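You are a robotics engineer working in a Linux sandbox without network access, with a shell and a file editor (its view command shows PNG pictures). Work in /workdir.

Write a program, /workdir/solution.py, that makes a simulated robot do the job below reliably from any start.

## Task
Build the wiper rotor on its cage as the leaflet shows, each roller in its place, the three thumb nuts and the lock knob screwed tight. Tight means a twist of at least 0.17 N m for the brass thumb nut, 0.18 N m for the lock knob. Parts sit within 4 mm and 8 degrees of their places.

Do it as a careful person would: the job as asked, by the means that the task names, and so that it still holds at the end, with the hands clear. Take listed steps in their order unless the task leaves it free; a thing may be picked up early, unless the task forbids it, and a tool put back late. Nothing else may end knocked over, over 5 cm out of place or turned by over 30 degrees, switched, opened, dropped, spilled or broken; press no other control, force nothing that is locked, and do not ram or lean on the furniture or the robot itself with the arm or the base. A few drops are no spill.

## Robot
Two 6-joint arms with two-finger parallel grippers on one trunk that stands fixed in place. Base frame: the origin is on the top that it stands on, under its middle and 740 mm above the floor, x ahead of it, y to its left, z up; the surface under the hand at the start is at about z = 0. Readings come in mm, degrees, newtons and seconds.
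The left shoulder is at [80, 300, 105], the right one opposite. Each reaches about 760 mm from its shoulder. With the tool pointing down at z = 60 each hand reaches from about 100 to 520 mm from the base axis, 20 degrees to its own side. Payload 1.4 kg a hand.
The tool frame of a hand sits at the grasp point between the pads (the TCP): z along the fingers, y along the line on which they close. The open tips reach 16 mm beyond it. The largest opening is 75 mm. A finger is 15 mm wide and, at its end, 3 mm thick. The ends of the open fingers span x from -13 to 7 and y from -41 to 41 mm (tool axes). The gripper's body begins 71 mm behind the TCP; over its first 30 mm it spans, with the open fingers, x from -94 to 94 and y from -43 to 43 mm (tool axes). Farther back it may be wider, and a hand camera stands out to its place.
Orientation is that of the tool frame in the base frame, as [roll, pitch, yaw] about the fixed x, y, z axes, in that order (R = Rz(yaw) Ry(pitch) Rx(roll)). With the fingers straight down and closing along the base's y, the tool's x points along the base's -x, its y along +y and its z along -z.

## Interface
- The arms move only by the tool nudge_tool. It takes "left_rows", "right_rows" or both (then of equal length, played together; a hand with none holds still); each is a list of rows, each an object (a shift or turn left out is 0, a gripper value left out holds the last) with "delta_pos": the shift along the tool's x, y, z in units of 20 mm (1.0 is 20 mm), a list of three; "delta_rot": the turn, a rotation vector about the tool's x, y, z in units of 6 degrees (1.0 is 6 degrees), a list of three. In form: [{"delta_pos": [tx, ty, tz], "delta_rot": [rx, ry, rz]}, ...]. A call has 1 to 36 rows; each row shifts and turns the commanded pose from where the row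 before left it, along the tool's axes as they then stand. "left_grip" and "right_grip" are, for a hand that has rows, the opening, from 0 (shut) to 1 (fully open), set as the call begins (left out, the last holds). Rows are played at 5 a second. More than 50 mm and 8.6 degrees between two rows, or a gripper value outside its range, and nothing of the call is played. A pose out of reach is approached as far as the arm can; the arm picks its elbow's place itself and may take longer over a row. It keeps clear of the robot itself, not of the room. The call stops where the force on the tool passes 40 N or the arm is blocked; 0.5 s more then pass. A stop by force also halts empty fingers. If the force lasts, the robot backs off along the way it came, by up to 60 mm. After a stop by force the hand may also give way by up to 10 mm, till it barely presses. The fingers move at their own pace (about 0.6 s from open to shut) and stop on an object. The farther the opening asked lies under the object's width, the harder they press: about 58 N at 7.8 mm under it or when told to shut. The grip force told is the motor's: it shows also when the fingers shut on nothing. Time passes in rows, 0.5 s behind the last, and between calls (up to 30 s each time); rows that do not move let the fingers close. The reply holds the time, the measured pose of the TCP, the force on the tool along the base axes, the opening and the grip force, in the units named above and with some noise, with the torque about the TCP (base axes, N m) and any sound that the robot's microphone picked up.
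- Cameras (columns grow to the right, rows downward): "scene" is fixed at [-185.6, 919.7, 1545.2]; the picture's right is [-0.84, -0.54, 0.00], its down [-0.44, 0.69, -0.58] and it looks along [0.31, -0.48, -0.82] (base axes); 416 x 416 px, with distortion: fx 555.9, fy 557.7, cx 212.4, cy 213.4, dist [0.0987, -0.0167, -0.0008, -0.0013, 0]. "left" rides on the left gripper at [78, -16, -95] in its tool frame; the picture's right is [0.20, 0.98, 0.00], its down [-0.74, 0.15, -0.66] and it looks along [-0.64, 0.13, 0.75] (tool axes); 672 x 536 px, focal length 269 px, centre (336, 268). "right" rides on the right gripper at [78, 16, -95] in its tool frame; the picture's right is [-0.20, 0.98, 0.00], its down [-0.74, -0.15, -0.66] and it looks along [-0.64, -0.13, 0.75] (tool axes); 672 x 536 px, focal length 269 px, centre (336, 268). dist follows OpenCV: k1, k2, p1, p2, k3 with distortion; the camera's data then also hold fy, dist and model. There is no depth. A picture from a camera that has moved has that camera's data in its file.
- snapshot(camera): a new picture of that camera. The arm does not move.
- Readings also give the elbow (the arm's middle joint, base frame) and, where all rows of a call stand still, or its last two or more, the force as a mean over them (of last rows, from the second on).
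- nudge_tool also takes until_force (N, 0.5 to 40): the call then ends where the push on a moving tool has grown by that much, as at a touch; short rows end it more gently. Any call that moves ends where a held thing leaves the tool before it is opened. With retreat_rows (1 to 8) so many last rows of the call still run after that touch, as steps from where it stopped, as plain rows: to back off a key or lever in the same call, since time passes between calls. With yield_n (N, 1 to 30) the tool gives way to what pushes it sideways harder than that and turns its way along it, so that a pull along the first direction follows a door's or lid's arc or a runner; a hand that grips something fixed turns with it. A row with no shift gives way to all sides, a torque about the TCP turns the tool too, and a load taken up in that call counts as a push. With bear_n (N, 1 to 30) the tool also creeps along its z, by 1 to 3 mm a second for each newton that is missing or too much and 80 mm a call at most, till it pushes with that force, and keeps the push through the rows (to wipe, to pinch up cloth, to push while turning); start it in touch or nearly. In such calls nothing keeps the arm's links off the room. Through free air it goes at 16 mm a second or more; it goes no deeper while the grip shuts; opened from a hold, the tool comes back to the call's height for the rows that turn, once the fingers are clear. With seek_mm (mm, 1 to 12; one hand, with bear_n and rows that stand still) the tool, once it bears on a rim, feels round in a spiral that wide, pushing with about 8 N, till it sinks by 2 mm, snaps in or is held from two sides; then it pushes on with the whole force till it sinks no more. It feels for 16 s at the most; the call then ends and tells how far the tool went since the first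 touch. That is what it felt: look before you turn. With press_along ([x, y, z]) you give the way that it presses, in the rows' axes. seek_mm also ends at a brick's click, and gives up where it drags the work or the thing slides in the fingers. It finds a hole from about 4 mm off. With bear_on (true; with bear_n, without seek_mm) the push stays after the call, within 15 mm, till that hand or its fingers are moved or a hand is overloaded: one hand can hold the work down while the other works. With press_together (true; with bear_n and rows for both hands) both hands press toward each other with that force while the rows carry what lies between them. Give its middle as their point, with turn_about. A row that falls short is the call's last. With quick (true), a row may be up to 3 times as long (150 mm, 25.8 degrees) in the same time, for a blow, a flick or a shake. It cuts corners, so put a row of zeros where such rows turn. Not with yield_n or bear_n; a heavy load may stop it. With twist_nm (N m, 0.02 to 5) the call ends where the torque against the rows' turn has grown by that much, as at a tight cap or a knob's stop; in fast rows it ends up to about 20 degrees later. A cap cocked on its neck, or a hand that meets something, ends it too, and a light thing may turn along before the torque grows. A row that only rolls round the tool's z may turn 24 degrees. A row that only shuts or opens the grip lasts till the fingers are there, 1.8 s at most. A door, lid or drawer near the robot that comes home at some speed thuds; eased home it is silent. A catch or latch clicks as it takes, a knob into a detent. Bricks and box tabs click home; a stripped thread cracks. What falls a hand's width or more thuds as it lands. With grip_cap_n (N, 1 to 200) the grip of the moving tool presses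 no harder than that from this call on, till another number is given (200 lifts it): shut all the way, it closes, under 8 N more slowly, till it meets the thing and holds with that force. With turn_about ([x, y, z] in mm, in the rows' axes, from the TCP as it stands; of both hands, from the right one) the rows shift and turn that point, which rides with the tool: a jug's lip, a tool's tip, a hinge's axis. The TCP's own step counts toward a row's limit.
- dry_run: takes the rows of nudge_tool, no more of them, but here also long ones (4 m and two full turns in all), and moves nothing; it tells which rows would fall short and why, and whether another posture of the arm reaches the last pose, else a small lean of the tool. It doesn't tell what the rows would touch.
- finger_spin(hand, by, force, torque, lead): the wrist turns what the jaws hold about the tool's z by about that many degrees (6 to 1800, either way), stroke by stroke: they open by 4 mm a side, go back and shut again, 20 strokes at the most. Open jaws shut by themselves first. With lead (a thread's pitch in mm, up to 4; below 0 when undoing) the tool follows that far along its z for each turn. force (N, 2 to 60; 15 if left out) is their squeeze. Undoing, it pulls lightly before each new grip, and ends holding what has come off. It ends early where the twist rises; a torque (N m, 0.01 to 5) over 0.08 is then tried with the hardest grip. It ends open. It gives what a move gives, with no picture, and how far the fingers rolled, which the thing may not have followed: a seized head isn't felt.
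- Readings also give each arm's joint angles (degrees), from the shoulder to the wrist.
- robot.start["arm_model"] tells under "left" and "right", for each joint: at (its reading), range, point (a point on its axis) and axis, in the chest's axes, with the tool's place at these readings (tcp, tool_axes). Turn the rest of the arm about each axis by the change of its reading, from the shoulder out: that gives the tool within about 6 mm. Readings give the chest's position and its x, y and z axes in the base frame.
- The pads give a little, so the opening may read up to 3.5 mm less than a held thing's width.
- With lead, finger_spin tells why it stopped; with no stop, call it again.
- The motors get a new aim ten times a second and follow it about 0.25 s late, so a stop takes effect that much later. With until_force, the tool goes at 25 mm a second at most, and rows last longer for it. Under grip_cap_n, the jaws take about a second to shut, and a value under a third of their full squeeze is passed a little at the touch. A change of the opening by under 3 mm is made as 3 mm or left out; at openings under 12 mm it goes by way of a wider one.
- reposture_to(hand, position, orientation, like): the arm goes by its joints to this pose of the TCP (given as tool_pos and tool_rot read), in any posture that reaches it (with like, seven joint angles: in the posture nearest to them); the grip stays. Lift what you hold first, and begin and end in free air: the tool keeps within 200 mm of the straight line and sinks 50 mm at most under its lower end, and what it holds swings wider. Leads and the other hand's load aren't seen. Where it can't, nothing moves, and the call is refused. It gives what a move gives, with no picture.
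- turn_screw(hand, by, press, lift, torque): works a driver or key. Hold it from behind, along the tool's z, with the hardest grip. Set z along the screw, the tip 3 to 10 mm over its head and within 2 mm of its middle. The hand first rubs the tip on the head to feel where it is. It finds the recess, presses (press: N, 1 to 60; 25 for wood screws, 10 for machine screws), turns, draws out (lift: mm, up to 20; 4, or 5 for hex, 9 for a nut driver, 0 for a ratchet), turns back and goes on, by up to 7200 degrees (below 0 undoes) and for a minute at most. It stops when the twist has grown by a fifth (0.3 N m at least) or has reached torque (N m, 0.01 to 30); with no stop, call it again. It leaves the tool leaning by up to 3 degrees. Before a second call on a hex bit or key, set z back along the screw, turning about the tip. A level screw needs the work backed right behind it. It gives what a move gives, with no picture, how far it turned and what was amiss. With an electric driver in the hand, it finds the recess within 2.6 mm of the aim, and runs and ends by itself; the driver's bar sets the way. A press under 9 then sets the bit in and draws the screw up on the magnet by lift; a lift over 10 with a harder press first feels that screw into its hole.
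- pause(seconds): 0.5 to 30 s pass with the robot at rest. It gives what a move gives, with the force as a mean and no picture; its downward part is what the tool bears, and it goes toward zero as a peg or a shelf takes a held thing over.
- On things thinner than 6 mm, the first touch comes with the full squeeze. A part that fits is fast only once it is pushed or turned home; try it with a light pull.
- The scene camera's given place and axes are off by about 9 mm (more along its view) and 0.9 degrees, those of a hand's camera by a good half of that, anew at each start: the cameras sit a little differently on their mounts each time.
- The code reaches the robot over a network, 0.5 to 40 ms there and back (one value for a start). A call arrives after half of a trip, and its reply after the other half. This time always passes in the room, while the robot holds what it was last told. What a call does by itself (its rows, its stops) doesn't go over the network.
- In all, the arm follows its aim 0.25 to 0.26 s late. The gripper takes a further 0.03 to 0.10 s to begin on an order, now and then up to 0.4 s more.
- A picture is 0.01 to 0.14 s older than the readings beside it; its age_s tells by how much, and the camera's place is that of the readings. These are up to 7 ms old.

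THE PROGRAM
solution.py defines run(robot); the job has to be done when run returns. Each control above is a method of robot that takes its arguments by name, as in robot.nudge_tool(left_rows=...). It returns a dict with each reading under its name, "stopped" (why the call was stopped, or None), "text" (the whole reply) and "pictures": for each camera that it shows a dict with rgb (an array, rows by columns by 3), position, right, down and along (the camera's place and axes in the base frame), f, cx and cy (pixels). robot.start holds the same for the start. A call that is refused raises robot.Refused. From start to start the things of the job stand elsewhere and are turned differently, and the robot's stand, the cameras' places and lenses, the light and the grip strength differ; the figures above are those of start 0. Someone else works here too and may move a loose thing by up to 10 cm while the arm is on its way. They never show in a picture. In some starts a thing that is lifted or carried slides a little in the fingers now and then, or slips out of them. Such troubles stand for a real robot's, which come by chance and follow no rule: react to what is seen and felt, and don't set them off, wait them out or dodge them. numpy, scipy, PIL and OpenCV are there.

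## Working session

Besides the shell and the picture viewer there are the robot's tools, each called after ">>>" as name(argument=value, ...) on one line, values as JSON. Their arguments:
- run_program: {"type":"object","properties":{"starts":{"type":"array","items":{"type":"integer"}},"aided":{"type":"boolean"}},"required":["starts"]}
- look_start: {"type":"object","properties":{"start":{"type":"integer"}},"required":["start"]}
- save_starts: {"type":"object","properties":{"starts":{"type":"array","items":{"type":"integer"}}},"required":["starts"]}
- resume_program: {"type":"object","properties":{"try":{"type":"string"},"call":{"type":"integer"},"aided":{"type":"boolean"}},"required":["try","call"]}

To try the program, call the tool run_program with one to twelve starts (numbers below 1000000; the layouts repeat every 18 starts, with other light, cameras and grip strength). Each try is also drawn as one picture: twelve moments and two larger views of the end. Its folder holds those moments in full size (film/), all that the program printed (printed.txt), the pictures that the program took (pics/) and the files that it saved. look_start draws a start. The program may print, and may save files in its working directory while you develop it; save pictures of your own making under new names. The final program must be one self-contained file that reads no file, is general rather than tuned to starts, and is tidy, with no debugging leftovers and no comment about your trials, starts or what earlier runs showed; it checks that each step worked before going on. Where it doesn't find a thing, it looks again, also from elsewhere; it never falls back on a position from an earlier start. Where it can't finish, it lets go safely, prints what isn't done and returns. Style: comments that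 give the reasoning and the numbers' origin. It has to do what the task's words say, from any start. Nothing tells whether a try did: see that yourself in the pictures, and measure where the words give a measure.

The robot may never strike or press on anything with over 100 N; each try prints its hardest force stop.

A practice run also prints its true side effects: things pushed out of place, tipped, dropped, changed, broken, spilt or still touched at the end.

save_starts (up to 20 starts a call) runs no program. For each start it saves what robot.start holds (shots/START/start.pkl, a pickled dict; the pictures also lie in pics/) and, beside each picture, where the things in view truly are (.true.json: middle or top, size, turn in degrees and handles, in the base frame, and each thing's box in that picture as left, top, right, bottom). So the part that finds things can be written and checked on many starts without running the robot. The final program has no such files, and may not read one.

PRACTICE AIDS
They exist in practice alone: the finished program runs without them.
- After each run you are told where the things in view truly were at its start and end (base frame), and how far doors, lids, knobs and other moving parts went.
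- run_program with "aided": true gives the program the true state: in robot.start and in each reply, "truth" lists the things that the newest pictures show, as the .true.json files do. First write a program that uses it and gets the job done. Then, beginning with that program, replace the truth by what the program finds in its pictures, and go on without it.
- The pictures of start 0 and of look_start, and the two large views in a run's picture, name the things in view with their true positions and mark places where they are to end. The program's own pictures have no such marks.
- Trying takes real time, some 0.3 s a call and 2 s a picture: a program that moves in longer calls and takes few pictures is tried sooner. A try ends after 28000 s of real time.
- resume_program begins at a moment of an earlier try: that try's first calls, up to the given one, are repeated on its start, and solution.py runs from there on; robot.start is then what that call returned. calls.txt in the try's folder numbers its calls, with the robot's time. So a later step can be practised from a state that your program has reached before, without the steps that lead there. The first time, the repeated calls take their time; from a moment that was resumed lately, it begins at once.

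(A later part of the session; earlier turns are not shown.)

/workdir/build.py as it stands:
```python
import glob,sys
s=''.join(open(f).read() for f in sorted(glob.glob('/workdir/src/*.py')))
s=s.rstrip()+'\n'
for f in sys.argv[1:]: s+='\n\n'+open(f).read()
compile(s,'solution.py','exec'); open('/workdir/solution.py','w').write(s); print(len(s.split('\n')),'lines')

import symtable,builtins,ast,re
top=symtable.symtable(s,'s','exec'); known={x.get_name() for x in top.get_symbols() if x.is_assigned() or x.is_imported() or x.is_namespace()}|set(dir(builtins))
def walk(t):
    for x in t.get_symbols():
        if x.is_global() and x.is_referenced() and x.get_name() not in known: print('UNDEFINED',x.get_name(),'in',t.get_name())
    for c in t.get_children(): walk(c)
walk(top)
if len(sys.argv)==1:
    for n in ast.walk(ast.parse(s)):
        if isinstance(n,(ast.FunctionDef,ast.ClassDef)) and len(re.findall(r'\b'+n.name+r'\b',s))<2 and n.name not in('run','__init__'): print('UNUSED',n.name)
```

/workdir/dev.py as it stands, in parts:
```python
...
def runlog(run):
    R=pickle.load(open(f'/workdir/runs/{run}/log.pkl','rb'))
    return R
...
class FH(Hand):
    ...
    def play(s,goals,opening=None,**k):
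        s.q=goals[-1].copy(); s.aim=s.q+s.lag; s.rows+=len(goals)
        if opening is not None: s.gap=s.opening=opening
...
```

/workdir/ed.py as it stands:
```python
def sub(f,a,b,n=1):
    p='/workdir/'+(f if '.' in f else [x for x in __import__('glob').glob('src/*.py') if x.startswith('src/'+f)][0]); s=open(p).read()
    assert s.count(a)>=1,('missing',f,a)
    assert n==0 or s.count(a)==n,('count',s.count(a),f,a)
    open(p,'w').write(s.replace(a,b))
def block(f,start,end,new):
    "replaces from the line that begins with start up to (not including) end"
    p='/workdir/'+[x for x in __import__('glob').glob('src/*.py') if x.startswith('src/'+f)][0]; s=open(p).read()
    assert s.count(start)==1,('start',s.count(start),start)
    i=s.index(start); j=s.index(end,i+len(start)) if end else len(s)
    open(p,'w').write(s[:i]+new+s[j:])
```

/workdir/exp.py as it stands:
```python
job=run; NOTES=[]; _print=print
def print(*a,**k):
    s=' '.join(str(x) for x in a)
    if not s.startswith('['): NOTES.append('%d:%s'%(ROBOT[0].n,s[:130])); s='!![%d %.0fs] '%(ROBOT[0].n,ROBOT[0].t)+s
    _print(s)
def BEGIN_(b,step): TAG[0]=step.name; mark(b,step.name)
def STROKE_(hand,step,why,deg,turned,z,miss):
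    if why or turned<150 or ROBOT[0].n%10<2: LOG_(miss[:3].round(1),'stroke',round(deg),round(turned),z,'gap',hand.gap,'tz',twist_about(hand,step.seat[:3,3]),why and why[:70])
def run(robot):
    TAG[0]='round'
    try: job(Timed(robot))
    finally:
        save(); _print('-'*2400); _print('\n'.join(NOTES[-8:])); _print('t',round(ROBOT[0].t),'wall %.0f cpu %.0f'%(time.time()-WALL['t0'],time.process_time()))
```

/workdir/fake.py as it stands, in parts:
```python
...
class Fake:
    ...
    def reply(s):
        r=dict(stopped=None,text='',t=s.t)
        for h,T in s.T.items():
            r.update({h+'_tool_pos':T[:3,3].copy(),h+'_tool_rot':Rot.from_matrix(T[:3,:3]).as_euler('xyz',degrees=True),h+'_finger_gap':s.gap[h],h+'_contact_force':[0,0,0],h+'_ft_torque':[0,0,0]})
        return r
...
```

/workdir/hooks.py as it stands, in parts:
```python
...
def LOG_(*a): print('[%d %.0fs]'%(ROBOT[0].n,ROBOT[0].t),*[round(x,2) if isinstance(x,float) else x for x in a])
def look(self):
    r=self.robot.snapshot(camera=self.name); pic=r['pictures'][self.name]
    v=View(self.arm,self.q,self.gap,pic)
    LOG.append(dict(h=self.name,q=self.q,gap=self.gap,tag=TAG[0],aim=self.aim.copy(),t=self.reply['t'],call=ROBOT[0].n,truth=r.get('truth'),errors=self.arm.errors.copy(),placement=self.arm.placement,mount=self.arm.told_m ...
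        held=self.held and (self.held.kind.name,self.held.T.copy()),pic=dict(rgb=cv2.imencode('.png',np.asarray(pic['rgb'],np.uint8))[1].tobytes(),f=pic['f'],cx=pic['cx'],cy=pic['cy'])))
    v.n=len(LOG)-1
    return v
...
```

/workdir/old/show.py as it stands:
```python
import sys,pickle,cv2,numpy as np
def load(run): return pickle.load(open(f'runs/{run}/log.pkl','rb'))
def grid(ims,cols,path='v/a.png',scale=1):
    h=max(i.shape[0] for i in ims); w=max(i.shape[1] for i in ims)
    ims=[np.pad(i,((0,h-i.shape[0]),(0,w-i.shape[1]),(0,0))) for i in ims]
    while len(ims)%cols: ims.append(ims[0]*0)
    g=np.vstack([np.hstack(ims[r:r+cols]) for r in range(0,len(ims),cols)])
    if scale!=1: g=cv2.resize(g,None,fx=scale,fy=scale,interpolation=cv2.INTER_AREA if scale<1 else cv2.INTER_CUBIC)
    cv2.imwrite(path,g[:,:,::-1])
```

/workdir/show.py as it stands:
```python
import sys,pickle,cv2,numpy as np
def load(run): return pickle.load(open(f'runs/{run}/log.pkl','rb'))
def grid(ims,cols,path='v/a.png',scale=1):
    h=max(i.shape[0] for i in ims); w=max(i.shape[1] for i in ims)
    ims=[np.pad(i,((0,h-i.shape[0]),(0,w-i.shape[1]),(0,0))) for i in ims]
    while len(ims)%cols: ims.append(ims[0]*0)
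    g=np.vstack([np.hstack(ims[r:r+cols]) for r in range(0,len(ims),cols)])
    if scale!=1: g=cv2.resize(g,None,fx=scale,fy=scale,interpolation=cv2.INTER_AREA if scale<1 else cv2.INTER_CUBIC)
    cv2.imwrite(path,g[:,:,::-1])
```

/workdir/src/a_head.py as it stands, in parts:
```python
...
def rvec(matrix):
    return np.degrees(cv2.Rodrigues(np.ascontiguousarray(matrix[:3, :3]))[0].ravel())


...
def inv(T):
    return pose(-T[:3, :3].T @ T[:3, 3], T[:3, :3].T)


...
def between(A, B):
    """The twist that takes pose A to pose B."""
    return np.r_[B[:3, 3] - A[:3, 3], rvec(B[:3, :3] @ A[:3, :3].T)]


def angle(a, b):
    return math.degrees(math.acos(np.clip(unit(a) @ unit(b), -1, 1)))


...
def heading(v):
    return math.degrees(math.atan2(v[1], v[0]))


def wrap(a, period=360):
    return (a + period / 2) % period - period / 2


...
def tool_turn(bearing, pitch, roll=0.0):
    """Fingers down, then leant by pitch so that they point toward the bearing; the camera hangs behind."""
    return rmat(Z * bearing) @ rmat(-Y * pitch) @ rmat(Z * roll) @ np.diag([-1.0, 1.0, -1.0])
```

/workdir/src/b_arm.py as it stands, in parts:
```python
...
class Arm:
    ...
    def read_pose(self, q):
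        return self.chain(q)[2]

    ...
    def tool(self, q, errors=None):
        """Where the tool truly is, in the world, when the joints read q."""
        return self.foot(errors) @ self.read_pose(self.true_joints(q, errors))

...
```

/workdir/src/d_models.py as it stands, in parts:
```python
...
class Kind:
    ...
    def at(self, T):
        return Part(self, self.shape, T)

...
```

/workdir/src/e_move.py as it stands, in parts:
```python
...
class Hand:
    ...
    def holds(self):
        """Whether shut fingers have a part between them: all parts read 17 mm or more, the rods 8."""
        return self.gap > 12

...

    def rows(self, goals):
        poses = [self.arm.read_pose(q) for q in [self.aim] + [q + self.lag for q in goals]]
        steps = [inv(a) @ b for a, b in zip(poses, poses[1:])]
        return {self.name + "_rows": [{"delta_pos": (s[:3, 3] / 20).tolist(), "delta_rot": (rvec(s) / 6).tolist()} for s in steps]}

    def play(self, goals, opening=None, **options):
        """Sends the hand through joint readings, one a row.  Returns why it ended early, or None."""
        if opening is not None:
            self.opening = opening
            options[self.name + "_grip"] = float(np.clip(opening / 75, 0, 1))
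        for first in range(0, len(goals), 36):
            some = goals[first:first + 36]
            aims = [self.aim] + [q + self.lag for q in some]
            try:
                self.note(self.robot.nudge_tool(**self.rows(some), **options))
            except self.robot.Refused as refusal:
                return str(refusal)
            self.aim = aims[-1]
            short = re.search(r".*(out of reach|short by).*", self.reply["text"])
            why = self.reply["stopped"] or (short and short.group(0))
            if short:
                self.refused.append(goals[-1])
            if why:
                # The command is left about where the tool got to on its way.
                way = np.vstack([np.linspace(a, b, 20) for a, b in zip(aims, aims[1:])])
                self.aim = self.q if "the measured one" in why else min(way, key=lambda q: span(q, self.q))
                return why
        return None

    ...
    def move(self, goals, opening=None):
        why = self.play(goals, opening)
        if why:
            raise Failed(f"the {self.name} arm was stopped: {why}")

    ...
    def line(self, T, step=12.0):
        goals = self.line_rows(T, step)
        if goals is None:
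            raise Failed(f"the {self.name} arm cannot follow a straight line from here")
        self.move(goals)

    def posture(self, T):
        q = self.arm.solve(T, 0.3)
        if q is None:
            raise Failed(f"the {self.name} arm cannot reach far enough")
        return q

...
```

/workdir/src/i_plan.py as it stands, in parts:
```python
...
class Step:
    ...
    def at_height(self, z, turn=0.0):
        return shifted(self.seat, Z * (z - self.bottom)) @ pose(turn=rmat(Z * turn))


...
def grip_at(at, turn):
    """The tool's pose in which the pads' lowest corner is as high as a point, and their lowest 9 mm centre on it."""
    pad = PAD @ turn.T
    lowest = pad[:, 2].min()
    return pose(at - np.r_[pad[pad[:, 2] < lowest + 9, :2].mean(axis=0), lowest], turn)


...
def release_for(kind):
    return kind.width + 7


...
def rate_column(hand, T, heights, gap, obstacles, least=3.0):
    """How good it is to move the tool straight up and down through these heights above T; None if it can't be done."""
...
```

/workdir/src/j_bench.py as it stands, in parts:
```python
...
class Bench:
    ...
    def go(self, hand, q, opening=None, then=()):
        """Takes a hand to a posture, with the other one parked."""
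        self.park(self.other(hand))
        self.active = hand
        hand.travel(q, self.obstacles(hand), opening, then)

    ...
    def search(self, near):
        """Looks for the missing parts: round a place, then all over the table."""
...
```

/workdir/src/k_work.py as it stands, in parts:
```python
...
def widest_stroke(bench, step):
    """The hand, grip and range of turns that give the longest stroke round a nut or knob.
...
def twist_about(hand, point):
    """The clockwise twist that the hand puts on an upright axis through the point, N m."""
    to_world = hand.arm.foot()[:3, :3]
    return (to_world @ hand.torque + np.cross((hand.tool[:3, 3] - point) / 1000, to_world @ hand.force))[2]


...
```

```bash
cd /workdir && cat > t4.py <<'E'
import re,glob
for f in sorted(glob.glob('runs/02[24]_*/printed.txt')):
    cur=None; out=[]
    for l in open(f):
        m=re.match(r'\[(\d+) \d+s\] MARK (.*)',l)
        if m: name=m.group(2)[4:].replace('thumb nut on the ','').replace(' on the shaft','').replace(' rod','')
        m=re.match(r'\[(\d+) \d+s\] stroke (left|right) (\S+) (\S+) (\S+)',l)
        if m: out.append(f'\n   {name} {m.group(2)[0]} p{float(m.group(5)):.0f} w{int(m.group(4))-int(m.group(3))}:')
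        m=re.search(r'stroke (-?\d+) (\d+) \S+ gap (\S+) tz (\S+) (.*)',l)
        if m and 'farther' not in l and (int(m.group(2))>2100 or 'torque' in l or float(m.group(4))>.11): out.append(f"{'S' if 'torque' in l else 'o'}{m.group(1)}@{m.group(2)}({m.group(4)})" )
        m=re.search(r'\] test (\S+) (\S+) (\S+)',l)
        if m and abs(float(m.group(2))+6.8)>.7: out.append(f'T{m.group(1)}/{float(m.group(2)):.1f}')
        if 'lost it' in l and l.startswith('!!'): out.append('LOST')
    print(f.split('/')[1],' '.join(out)[:1500])
E
python3 t4.py
```

```text
022_start30 
   green r p20 w60: S43@2150(-0.03) T0.26/-4.1 
   red l p55 w128: S113@2161(-0.02) T0.15/-4.7 S0@2171(-0.05) T0.23/-4.8 S2@2181(-0.1) T0.26/-5.2 
   yellow r p42 w140: S46@2149(-0.09) T0.12/-4.9 S9@2159(-0.3) T0.26/-4.3
022_start31 
   green r p16 w68: LOST 
   green r p16 w68: S17@220(-0.04) T0.31/-4.0 
   red l p55 w112: S18@2139(-0.08) T0.11/-5.1 S2@2149(-0.1) T0.02/-4.9 S2@2159(-0.08) T0.04/-5.2 
   yellow r p55 w140: S44@2141(0.0) T0.15/-5.7 S0@2151(-0.1) T0.01/-5.6 S1@2161(-0.01) T0.01/-5.8 
   lock knob r p55 w124: S113@2222(-0.01) T0.13/-5.5 S6@2232(-0.08) T0.16/-5.7 S1@2242(-0.04) T0.17/-5.4
022_start32 
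   green l p55 w40: LOST 
   green l p55 w40: o39@79(0.13) S13@92(-0.11) T0.22/-5.1 S13@104(-0.1) T0.19/-5.2 S14@118(-0.05) T0.2/-5.2 
   red l p42 w140: S59@2160(0.01) T0.19/-4.3 S9@2170(-0.02) T0.17/-4.7 S10@2180(0.04) T0.31/-4.7 
   yellow r p42 w136: S127@2164(-0.07) T0.23/-5.3 S13@2177(-0.07) T0.14/-5.4 S14@2191(-0.03) T0.09/-5.3 
   lock knob l p55 w124: S119@2216(-0.07) T0.12/-5.3 S3@2226(-0.05) T0.11/-4.9 S4@2236(-0.02) T0.19/-4.9
022_start33 
   green l p16 w80: S63@2141(-0.04) T0.34/-3.8 
   red l p42 w124: S57@2163(-0.06) T0.24/-5.2 S6@2173(-0.11) T0.28/-4.8 
   yellow l p42 w96: S50@2154(-0.04) T0.14/-5.4 S3@2164(-0.12) T0.17/-5.2 S3@2174(-0.21) T0.19/-4.7 
   lock knob l p42 w120: S64@2232(-0.04) T0.12/-4.9 S3@2242(-0.06) T0.16/-5.3 S3@2252(-0.06) T0.18/-4.8
022_start34 
   green r p20 w52: S22@2153(0.02) T0.26/-4.3 
   red l p42 w136: S112@2142(-0.05) T0.19/-5.0 S11@2153(-0.03) T0.2/-5.0 S11@2164(-0.06) T0.16/-5.1 
   yellow r p42 w144: S128@2147(-0.07) T0.23/-4.7 S0@2157(-0.04) T0.15/-5.0 S1@2167(-0.1) T0.28/-4.9 
   lock knob r p55 w124: S110@2213(-0.06) T0.13/-6.0 S2@2223(-0.09) T0.17/-5.4 S0@2233(-0.06) T0.12/-5.7
022_start35 
   green r p16 w80: LOST 
   green r p16 w80: S15@94(0.0) T0.25/-4.5 
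   red r p42 w104: S63@2147(-0.04) T0.25/-5.1 
   yellow r p42 w116: S56@2153(-0.02) T0.1/-5.0 S3@2163(-0.03) T0.17/-5.3 S4@2173(-0.07) T0.02/-5.6 
   lock knob r p55 w124: S110@2207(-0.03) T0.14/-5.8 S3@2217(0.01) T0.13/-5.4 S3@2227(-0.07) T0.14/-5.3
024_start36 
   green r p20 w48: S18@397(0.01) S5@2159(-0.18) T0.17/-4.1 S6@2169(-0.07) T0.21/-3.9 S7@2179(-0.1) T0.18/-4.0 
   red l p55 w136: S9@2180(-0.03) T0.24/-4.8 S13@2193(-0.02) T0.18/-4.6 S10@2203(-0.02) T0.2/-4.8 
   yellow r p42 w148: S34@2251(-0.05) T0.2/-5.0 S95@2346(-0.11) T0.21/-5.1 S3@2356(-0.06) T0.22/-4.7 
   lock knob r p55 w128: S0@10(-0.03) S-1@2065(-0.05) o126@2319(0.79) S0@2329(-0.03) T0.31/-4.3
024_start37 
   green r p55 w40: S16@2133(-0.03) T0.16/-4.8 S4@2143(-0.16) T0.16/-5.4 LOST 
   green r p55 w40: o38@38(0.12) o39@77(0.23) o38@116(0.19) S19@173(-0.03) T0.21/-4.7 LOST 
   green r p55 w40: o38@38(0.15) o39@77(0.17) o39@116(0.18) S0@202(-0.02) T0.23/-5.2 LOST 
   green r p55 w40: LOST
024_start44 
   green r p55 w48: o47@2269(0.1) S1@2420(-0.15) T0.19/-5.0 S0@2430(-0.02) T0.18/-5.3 S1@2533(-0.05) T0.33/-5.0 
   red l p42 w136: S116@2151(-0.04) T0.0/-5.3 S38@2189(0.07) T0.24/-4.5 S6@2199(-0.0) T0.27/-4.4 
   yellow r p42 w140: o140@2102(0.05) LOST 
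   yellow r p42 w140: o138@138(0.42) S15@292(-0.03) T0.21/-4.8 S17@309(-0.04) T0.2/-5.4 LOST 
   yellow r p42 w140: o139@139(0.44) S18@157(-0.0) T0.16/-6.0 S3@306(-0.18) T0.03/-5.2 S1@316(-0.17) T0.11/-5.0 S1@326(-0.12) T0.08/-5.4 
   lock knob r p55 w124: T0.04/-6.0 T0.04/-6.1 T0.06/-5.9 T0.13/-5.8 T0.13/-5.4 T0.15/-5.7 T0.19/-5.3 T0.18/-5.4 T0.19/-5.1 T0.24/-5.5 T0.27/-5.2
024_start47 
   green r p16 w72: o70@2147(0.28) S14@2161(-0.07) T0.1/-5.6 o70@2371(0.22) S24@2465(-0.04) T0.1/-5.7 o70@2605(0.21) S2@2615(-0.17) T0.1/-4.8 S1@2625(-0.04) T0.13/-5.3 S1@2635(-0.03) T0.12/-4.7 
   red l p55 w108: o107@2250(0.21) T0.23/-4.6 T0.23/-4.8 o107@2570(0.13) T0.29/-4.5 
   yellow r p55 w140: T0.14/-5.9 T0.21/-5.6 T0.19/-5.4 T0.27/-5.5 
   lock knob r p55 w124: T0.04/-6.1 T0.02/-5.9 T0.01/-6.0 T0.04/-6.1 T0.03/-6.0 T0.0/-6.1 T0.03/-6.0 T0.03/-5.8 T0.04/-6.1 T0.06/-6.1 T-0.01/-6.0 T0.08/-6.0 T0.13/-6.0 T0.13/-5.4 T0.09/-5.6 T0.21/-5.2 T0.19/-5.7 T0.23/-5.0 T0.22/-5.0 T0.21/-5.5 T0.2/-5.5 T0.16/-5.6 T0.1/-5.3 T0.17/-5.5 T0.23/-5.4 T0.18/-5.5 T0.24/-5.3 T0.26/-4.7
024_start48 
   green r p20 w60: S26@2231(0.03) T0.34/-4.1 
   red l p55 w128: S107@2147(-0.08) T0.19/-4.7 S1@2157(-0.13) T0.29/-4.2 
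   yellow r p42 w140: S18@858(0.02) S4@2265(-0.05) T0.13/-5.0 S1@2275(-0.16) T-0.0/-5.0 S2@2285(-0.14) T0.17/-5.2 
   lock knob r p55 w120: S17@1333(-0.0) o119@2171(0.02) S0@2300(-0.03) T0.25/-4.4
024_start49 
   green r p16 w68: S52@2148(-0.05) T0.19/-4.8 S1@2287(-0.07) T0.28/-4.0 
   red l p55 w112: S32@2147(-0.05) T0.28/-5.1 
   yellow r p55 w140: S44@2144(-0.0) T0.17/-5.8 S3@2154(-0.08) T0.16/-5.5 S1@2164(-0.07) T0.15/-5.8 
   lock knob r p55 w124: S112@2214(-0.05) T0.17/-5.2 S1@2224(-0.07) T0.17/-5.9 S3@2234(-0.09) T0.19/-4.3
024_start50 
   green l p55 w40: o39@2246(0.1) S18@2263(-0.04) T0.17/-5.0 S20@2283(-0.04) T0.18/-5.2 o39@2322(0.15) S2@2332(-0.05) T0.15/-5.2 S22@2355(-0.06) T0.19/-5.0 S2@2365(-0.1) T0.2/-5.1 
   red l p42 w140: o139@2234(0.41) LOST 
   red l p42 w140: LOST 
   red l p42 w140: o138@138(0.53) LOST 
   red l p42 w140: LOST
024_start53 
   green r p16 w80: S24@183(0.01) T0.05/-5.9 S6@1625(0.01) S28@2131(-0.05) T0.2/-4.2 S23@2154(-0.02) T0.15/-5.5 S0@2242(-0.03) T0.2/-5.0 o78@2630(0.34) S2@2640(-0.08) T0.32/-3.4 
   red r p42 w104: S18@2192(-0.04) T0.23/-4.3 S3@2202(-0.09) T0.22/-3.7 S3@2212(-0.1) T0.24/-3.9 
   yellow r p42 w116: S59@2140(-0.03) T0.18/-4.9 S1@2150(-0.14) T0.28/-4.5 
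   lock knob r p55 w124: S0@1742(-0.02) o124@2114(0.05) S2@2369(-0.08) T0.29/-4.3
```

```bash
cd /workdir && export OMP_NUM_THREADS=1 && cat > t4.py <<'E'
exec(open('dev.py').read())
for s,a in ((37,335),(50,480),(44,565)):
    R=runlog(f'024_start{s}'); print(s)
    for l in R['log']:
        if l['call']>=a and l['call']<a+200:
            print(' ',l['call'],l['tag'][:30],[(t['centre'],t['yaw'],t['foot_top_z']) for t in l['truth'] or [] if 'nut' in t['name'] and t['centre'][2]>100])
print([t for t in l['truth'] if 'nut' in t['name'] or 'knob' in t['name']][:2])
E
python3 t4.py | cut -c1-900
```

```text
37
  337 the thumb nut on the green rod []
  341 the thumb nut on the green rod []
  466 the thumb nut on the green rod []
  486 the thumb nut on the green rod []
  508 the thumb nut on the green rod []
  516 the thumb nut on the green rod []
50
  480 the thumb nut on the red rod []
  483 the thumb nut on the red rod []
  487 the thumb nut on the red rod []
  527 the thumb nut on the red rod []
  535 the thumb nut on the red rod []
  545 the thumb nut on the red rod []
  553 the thumb nut on the red rod []
44
  599 the thumb nut on the yellow ro []
  619 the thumb nut on the yellow ro []
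  645 the thumb nut on the yellow ro []
  647 the spreader disc on the shaft []
  653 the spreader disc on the shaft []
  663 the spreader disc on the shaft []
  665 the hex coupling on the shaft []
  671 the hex coupling on the shaft []
  681 the hex coupling on the shaft []
  684 the lock knob on the shaft []
  690 the lock knob on the shaft []
  693 the lock knob on the shaft []
  697 the lock knob on the shaft []
[]
```

```bash
cd /workdir && cat late.py && for s in 36 44 53 49; do echo == $s; grep '^!!' runs/024_start$s/printed.txt | cut -c1-260; done
```

```text
all_steps=leaflet_steps
def leaflet_steps(): return all_steps()[13:]
== 36
!![172 422s] SOUND thud
!![172 426s] Trouble with the guide ring on the rods: the right arm was stopped: stopped in row 14 (right hand): the held thing left the tool; the commanded pose is now the measured one
== 44
!![174 395s] Trouble with the guide ring on the rods: the fingers missed it
!![256 577s] Trouble with the medium roller in layer 4 of the red rod: it is no longer where it was
!![597 1514s] Trouble in screwing the thumb nut on the yellow rod: the fingers lost it
!![617 1573s] Trouble in screwing the thumb nut on the yellow rod: the fingers lost it
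== 53
!![169 413s] Trouble with the guide ring on the rods: the right arm was stopped: stopped in row 6 (right hand): the held thing left the tool; the commanded pose is now the measured one
!![522 1336s] Trouble with the thumb nut on the yellow rod: the right arm would come too near the robot's body
!![533 1356s] Trouble with the thumb nut on the yellow rod: seen from close by, it is out of reach in this way
!![537 1366s] Trouble with the thumb nut on the yellow rod: the right arm would come too near the robot's body
!![538 1366s] Trouble with the thumb nut on the yellow rod: the left arm would come too near the robot's body
!![539 1366s] Trouble with the thumb nut on the yellow rod: the left arm would come too near the robot's body
!![540 1366s] Trouble with the thumb nut on the yellow rod: the left arm would come too near the robot's body
!![551 1397s] SOUND thud
!![551 1402s] Trouble with the thumb nut on the yellow rod: the left arm was stopped: stopped in row 21 (left hand): the held thing left the tool; the commanded pose is now the measured one
== 49
!![547 1505s] Trouble with the spreader disc on the shaft: the right arm would come too near the robot's body
!![548 1505s] Trouble with the spreader disc on the shaft: the right arm would come too near the robot's body
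```

```bash
cd /workdir && python3 - <<'E'
from ed import *
sub('e','''        for first in range(0, len(goals), 36):
            some = goals[first:first + 36]
''','''        goals = [q for a, b in zip([self.aim - self.lag] + goals, goals) for q in np.linspace(a, b, 2 + int(self.length(a, b)))[1:]]
        for first in range(0, len(goals), 36):
            some = goals[first:first + 36]
''')
sub('e','''    def rows(self, goals):
''','''    def length(self, q0, q1):
        """The way between two postures as a share of the longest row, 50 mm or 8.6 degrees, less a margin."""
        step = between(self.arm.read_pose(q0), self.arm.read_pose(q1))
        return max(np.linalg.norm(step[:3]) / 49, np.linalg.norm(step[3:]) / 8.45)

    def rows(self, goals):
''')
E
cat > exp2.py <<'E'
all_steps=leaflet_steps
def leaflet_steps(): s=all_steps(); return [s[13],s[16]]
def nut_yaw():
    t=[t for t in ROBOT[0].truth or [] if 'nut' in t['name'] and t['centre'][2]>100]
    return (t[0]['yaw'],t[0]['centre'][2]) if t else None
def tighten(bench, step, part):
    hand, grip, low, high = widest_stroke(bench, step)
    middle, z, opening = (low + high) / 2, part.at[2], release_for(step.kind)
    LOG_("stroke", hand.name, low, high, angle(grip[:3, 2], -Z))
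    def arc(start, end, pace=8.0):
        turns = np.linspace(start, end, int(abs(end - start) / pace) + 2)
        return [hand.posture(step.at_height(z, turn) @ grip) for turn in np.r_[start, turns]]
    def turn_now(): return heading((inv(step.seat) @ hand.tool @ inv(grip))[:3, 0])
    def say(tag,why=None):
        off=(inv(step.at_height(z,turn_now()))@hand.tool@inv(grip))
        LOG_(tag,'hand %.1f'%(turn_now()-middle),'nut',nut_yaw(),'tz %.2f'%twist_about(hand,part.at),'raw',hand.torque,'F',hand.force.round(1),'gap',hand.gap,hand.reply[hand.name+'_grip_force'],'off',off[:3,3].round(1),rvec(off)[:2].round(1),why and why[:42])
    bench.go(hand, hand.posture(step.at_height(max(z, step.rest - 2) + 16, middle) @ grip), opening + 4)
    hand.line(step.at_height(z, middle) @ grip, 5); hand.lag = np.zeros(6); turned=0
    def back(to):
        hand.move(arc(turn_now(), to), opening); hand.aim = (hand.aim + hand.q) / 2
    hand.look(); say('begin')
    while turned<2020:
        w=min(high-low,2030-turned)
        back(high); why=hand.play(arc(high,high-w),0,twist_nm=.25); turned+=max(high-turn_now(),5); z=max(step.bottom,part.at[2]-turned/360-1); say('run %d'%turned,why)
    back(middle+12); hand.look()
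    for tw in (.08,.12,.16):
      for pace in (3,8):
        back(middle+8); hand.grip(0); say('free tw %.2f pace %d'%(tw,pace),hand.play(arc(middle+8,middle-7,pace),twist_nm=tw))
    still=0
    for k in range(14):
        back(middle+10); hand.grip(0); say('shut'); y0=nut_yaw()
        for a in (10,5,0,-5):
            say('  step',hand.play(arc(middle+a,middle+a-5,2.6)[2:]))
        if not hand.holds(): break
        y1=nut_yaw()
        still+=y0 is not None and abs(wrap(y0[0]-y1[0]))<4
        if still==2: break
    for pace in (8,3):
        back(middle+10); hand.grip(0); say('creep pace %d'%pace); hand.play(arc(middle+10,middle-5,pace))
        for k in range(3): say('   dwell'); hand.play(hand.still(1))
    for pace in (3,8):
        for tw in (.1,.15,.2,.25,.3,.4):
            back(middle+12); hand.grip(0); say('seated tw %.2f pace %d'%(tw,pace),hand.play(arc(middle+12,middle-12,pace),twist_nm=tw))
    back(middle); hand.line(step.at_height(step.rest + 14, middle) @ grip, 6)
    for pitch in (55,42,30,20):
        for hand in bench.hands:
            obstacles=bench.obstacles(hand,bench.pending,planning=True); grip=grip_at(Z*(step.kind.reach+1.5),tool_turn(0,pitch)); turns=np.arange(-180,180,4)
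            free=[all(rate_column(hand,step.at_height(step.bottom,turn)@grip,(0,7),gap,obstacles,2.5) is not None for gap in (20.5,29)) for turn in turns]
            st=[turns[s][[0,-1]] for s, in ndimage.find_objects(ndimage.label(free)[0])]; st=[s for s in st if s[1]-s[0]>=28]
            if not st or hand is not bench.active: continue
            middle=np.mean(max(st,key=np.ptp))
            try:
                bench.go(hand, hand.posture(step.at_height(step.rest + 14, middle) @ grip), opening + 4)
                hand.line(step.at_height(z, middle) @ grip, 5); hand.lag = np.zeros(6)
                for tw in (None,.2,.3,.4):
                    back(middle+10); hand.grip(0); say('pitch %d tw %s'%(pitch,tw),hand.play(arc(middle+10,middle-10,4),**(dict(twist_nm=tw) if tw else {})))
                back(middle); hand.line(step.at_height(step.rest + 14, middle) @ grip, 6)
            except Failed as e: print(e)
E
python3 build.py hooks.py exp.py exp2.py
```

```text
2376 lines
UNDEFINED STATE in restore
```

>>> run_program(starts=[37,50,47], aided=true)

```text
start 37: the program ran to its end; ended at 712 s after 334 calls; force stops 0; side effects: none; picture: runs/025_start37/film.png
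truly, at the start (base frame, mm): long roller middle [466.0, 21.0, 21.0], turned -30.0 degrees; short roller middle [317.0, 381.0, 11.0], turned 141.0 degrees; medium roller middle [160.0, 389.0, 16.0], turned -125.0 degrees; short roller middle [295.0, 257.0, 11.0], turned -47.0 degrees; long roller middle [419.0, 225.0, 21.0], turned -121.0 degrees; medium roller middle [272.0, -73.0, 16.0], turned 115.0 degrees; guide ring middle [421.0, -162.0, 16.0], turned -78.0 degrees; medium roller middle [439.0, 354.0, 16.0], turned 84.0 degrees; long roller middle [461.0, 212.0, 21.0], turned 9.0 degrees; short roller middle [206.0, 10.0, 11.0], turned -97.0 degrees; medium roller middle [334.0, 158.0, 16.0], turned -121.0 degrees; short roller middle [435.0, 466.0, 11.0], turned 117.0 degrees; long roller middle [401.0, 300.0, 21.0], turned 71.0 degrees; drive spider middle [265.0, -298.0, 37.0], turned 145.0 degrees; spreader disc middle [139.0, -68.0, 7.0], turned -118.0 degrees; hex coupling middle [221.0, -35.0, 10.0], turned 54.0 degrees
truly, at the end (base frame, mm): long roller middle [466.0, 21.0, 21.0], turned -30.0 degrees; medium roller middle [160.0, 389.0, 16.0], turned -125.0 degrees; long roller middle [419.0, 225.0, 21.0], turned -121.0 degrees; medium roller middle [272.0, -73.0, 16.0], turned 115.0 degrees; guide ring middle [421.0, -162.0, 16.0], turned -78.0 degrees; medium roller middle [439.0, 354.0, 16.0], turned 84.0 degrees; long roller middle [461.0, 212.0, 21.0], turned 9.0 degrees; short roller middle [206.0, 10.0, 11.0], turned -97.0 degrees; medium roller middle [334.0, 158.0, 16.0], turned -121.0 degrees; short roller middle [435.0, 466.0, 11.0], turned 117.0 degrees; long roller middle [401.0, 300.0, 21.0], turned 71.0 degrees; drive spider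 middle [370.0, 22.0, 193.0], turned 149.0 degrees; spreader disc middle [139.0, -68.0, 7.0], turned -118.0 degrees; hex coupling middle [221.0, -35.0, 10.0], turned 54.0 degrees; brass thumb nut middle [510.0, -250.0, 7.0], turned 109.0 degrees; brass thumb nut middle [355.0, -5.0, 169.0], turned 146.0 degrees
.2 ] F [-0.3 -0.6  1.8] gap 20.8 54.0 off [ 2.  -1.6 -0.1] [-0.2 -0.2] None
-------------------------------------------------------------------------------------------------------------------------------------------------------------------------------------------------------------------------------------------------------------------------------------------------------------------------------------------------------------------------------------------------------------------------------------------------------------------------------------------------------------------------------------------------------------------------------------------------------------------------------------------------------------------------------------------------------------------------------------------------------------------------------------------------------------------------------------------------------------------------------------------------------------------------------------------------------------------------------------------------------------------------------------------------------------------------------------------------------------------------------------------------------------------------------------------------------------------------------------------------------------------------------------------------------------------------------------------------------------------------------------------------------------------------------------------------------------------------------------------------------------------------------------------------------------------------------------------------------------------------------------------------------------------------------------------------------------------------------------------------------------------------------------------------------------------------------------------------------------------------------------------------------------------------------------------------------------------------------------------------------------------------------------------------------------------------------------------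-----------------------------------------------------------------------------------------------------------------------------------------------------------------------------------------------------------------------------------------------------------------------------------------------------------------------------------------------------------------------------------------------------

t 712 wall 968 cpu 65

start 50: the program ran to its end; ended at 725 s after 337 calls; force stops 0; side effects: none; picture: runs/025_start50/film.png
truly, at the start (base frame, mm): long roller middle [354.0, 431.0, 21.0], turned -59.0 degrees; short roller middle [459.0, 73.0, 11.0], turned -147.0 degrees; medium roller middle [477.0, 224.0, 16.0], turned -47.0 degrees; short roller middle [317.0, 268.0, 11.0], turned 117.0 degrees; long roller middle [215.0, 343.0, 21.0], turned -84.0 degrees; medium roller middle [528.0, -92.0, 16.0], turned 28.0 degrees; guide ring middle [405.0, -210.0, 16.0], turned -70.0 degrees; medium roller middle [342.0, 158.0, 16.0], turned -65.0 degrees; long roller middle [213.0, 162.0, 21.0], turned -81.0 degrees; short roller middle [460.0, 300.0, 11.0], turned 27.0 degrees; medium roller middle [399.0, 335.0, 16.0], turned 146.0 degrees; short roller middle [537.0, 43.0, 11.0], turned 90.0 degrees; long roller middle [492.0, -40.0, 21.0], turned -4.0 degrees; drive spider middle [128.0, -23.0, 37.0], turned 131.0 degrees; spreader disc middle [360.0, -350.0, 7.0], turned -23.0 degrees; hex coupling middle [518.0, -304.0, 10.0], turned 44.0 degrees
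truly, at the end (base frame, mm): long roller middle [354.0, 431.0, 21.0], turned -59.0 degrees; short roller middle [459.0, 73.0, 11.0], turned -147.0 degrees; medium roller middle [477.0, 224.0, 16.0], turned -47.0 degrees; short roller middle [317.0, 268.0, 11.0], turned 117.0 degrees; long roller middle [215.0, 343.0, 21.0], turned -84.0 degrees; medium roller middle [528.0, -92.0, 16.0], turned 28.0 degrees; guide ring middle [405.0, -210.0, 16.0], turned -70.0 degrees; medium roller middle [342.0, 158.0, 16.0], turned -65.0 degrees; long roller middle [213.0, 162.0, 21.0], turned -81.0 degrees; short roller middle [460.0, 300.0, 11.0], turned 27.0 degrees; medium roller middle [399.0, 335.0, 16.0], turned 146.0 degrees; short roller middle [537.0, 43.0, 11.0], turned 90.0 degrees; long roller middle [492.0, -40.0, 21.0], turned -4.0 degrees; drive spider middle [370.0, -29.0, 193.0], turned 150.0 degrees; spreader disc middle [360.0, -350.0, 7.0], turned -23.0 degrees; hex coupling middle [518.0, -304.0, 10.0], turned 44.0 degrees
1 off [2.7 0.  0.4] [-0.2 -0.5] stopped in row 8 (right hand): the torque 
----------------------------------------------------------------------------------------------------------------------------------------------------------------------------------------------------------------------------------------------------------------------------------------------------------------------------------------------------------------------------------------------------------------------------------------------------------------------------------------------------------------------------------------------------------------------------------------------------------------------------------------------------------------------------------------------------------------------------------------------------------------------------------------------------------------------------------------------------------------------------------------------------------------------------------------------------------------------------------------------------------------------------------------------------------------------------------------------------------------------------------------------------------------------------------------------------------------------------------------------------------------------------------------------------------------------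--------------------------------------------------------------------------------------------------------------------------------------------------------------------------------------------------------------------------------------------------------------------------------------------------------------------------------------------------------------------------------------------------------------------------------------------------------------------------------------------------------------------------------------------------------------------------------------------------------------------------------------------------------------------------------------------------------------------------------------------------------------------------------------------------------------------------------------------------------------------------------------------------------------------------------------------------------------------------------------------------------------------------------------------------------------------------------------------------------------------------------------------------------------------------

t 725 wall 1002 cpu 73

start 47: the program ran to its end; ended at 725 s after 352 calls; force stops 0; side effects: none; picture: runs/025_start47/film.png
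truly, at the start (base frame, mm): long roller middle [352.0, -43.0, 21.0], turned 132.0 degrees; short roller middle [277.0, -282.0, 11.0], turned -10.0 degrees; medium roller middle [374.0, 48.0, 16.0], turned -150.0 degrees; short roller middle [98.0, -42.0, 11.0], turned 99.0 degrees; long roller middle [396.0, 268.0, 21.0], turned -140.0 degrees; medium roller middle [374.0, 134.0, 16.0], turned -127.0 degrees; guide ring middle [418.0, -344.0, 16.0], turned -71.0 degrees; medium roller middle [226.0, 246.0, 16.0], turned -128.0 degrees; long roller middle [191.0, -149.0, 21.0], turned -100.0 degrees; short roller middle [254.0, -119.0, 11.0], turned 81.0 degrees; medium roller middle [63.0, -108.0, 16.0], turned -86.0 degrees; short roller middle [330.0, 174.0, 11.0], turned 39.0 degrees; long roller middle [300.0, 91.0, 21.0], turned 70.0 degrees; drive spider middle [267.0, -597.0, 37.0], turned -32.0 degrees; spreader disc middle [412.0, -532.0, 7.0], turned 45.0 degrees; hex coupling middle [278.0, -398.0, 10.0], turned -154.0 degrees
truly, at the end (base frame, mm): long roller middle [352.0, -43.0, 21.0], turned 132.0 degrees; short roller middle [277.0, -282.0, 11.0], turned -10.0 degrees; short roller middle [98.0, -42.0, 11.0], turned 99.0 degrees; long roller middle [396.0, 268.0, 21.0], turned -140.0 degrees; medium roller middle [374.0, 134.0, 16.0], turned -127.0 degrees; guide ring middle [418.0, -344.0, 16.0], turned -71.0 degrees; medium roller middle [226.0, 246.0, 16.0], turned -128.0 degrees; short roller middle [254.0, -119.0, 11.0], turned 81.0 degrees; medium roller middle [63.0, -108.0, 16.0], turned -86.0 degrees; short roller middle [330.0, 174.0, 11.0], turned 39.0 degrees; long roller middle [300.0, 91.0, 21.0], turned 70.0 degrees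; drive spider middle [370.0, -161.0, 193.0], turned 30.0 degrees; spreader disc middle [412.0, -532.0, 7.0], turned 45.0 degrees; hex coupling middle [278.0, -398.0, 10.0], turned -154.0 degrees; brass thumb nut middle [527.0, -461.0, 7.0], turned 48.0 degrees; brass thumb nut middle [301.0, -348.0, 7.0], turned -11.0 degrees
 0.23] F [-1.  -0.6 -0.5] gap 20.2 55.1 off [-0.2 -0.9 -0.4] [0.1 0.3] None
---------------------------------------------------------------------------------------------------------------------------------------------------------------------------------------------------------------------------------------------------------------------------------------------------------------------------------------------------------------------------------------------------------------------------------------------------------------------------------------------------------------------------------------------------------------------------------------------------------------------------------------------------------------------------------------------------------------------------------------------------------------------------------------------------------------------------------------------------------------------------------------------------------------------------------------------------------------------------------------------------------------------------------------------------------------------------------------------------------------------------------------------------------------------------------------------------------------------------------------------------------------------------------------------------------------------------------------------------------------------------------------------------------------------------------------------------------------------------------------------------------------------------------------------------------------------------------------------------------------------------------------------------------------------------------------------------------------------------------------------------------------------------------------------------------------------------------------------------------------------------------------------------------------------------------------------------------------------------------------------------------------------------------------------------------------------------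---------------------------------------------------------------------------------------------------------------------------------------------------------------------------------------------------------------------------------------------------------------------------------------------------------------------------------------------------------------------------------------------------------------------

t 725 wall 998 cpu 70
```

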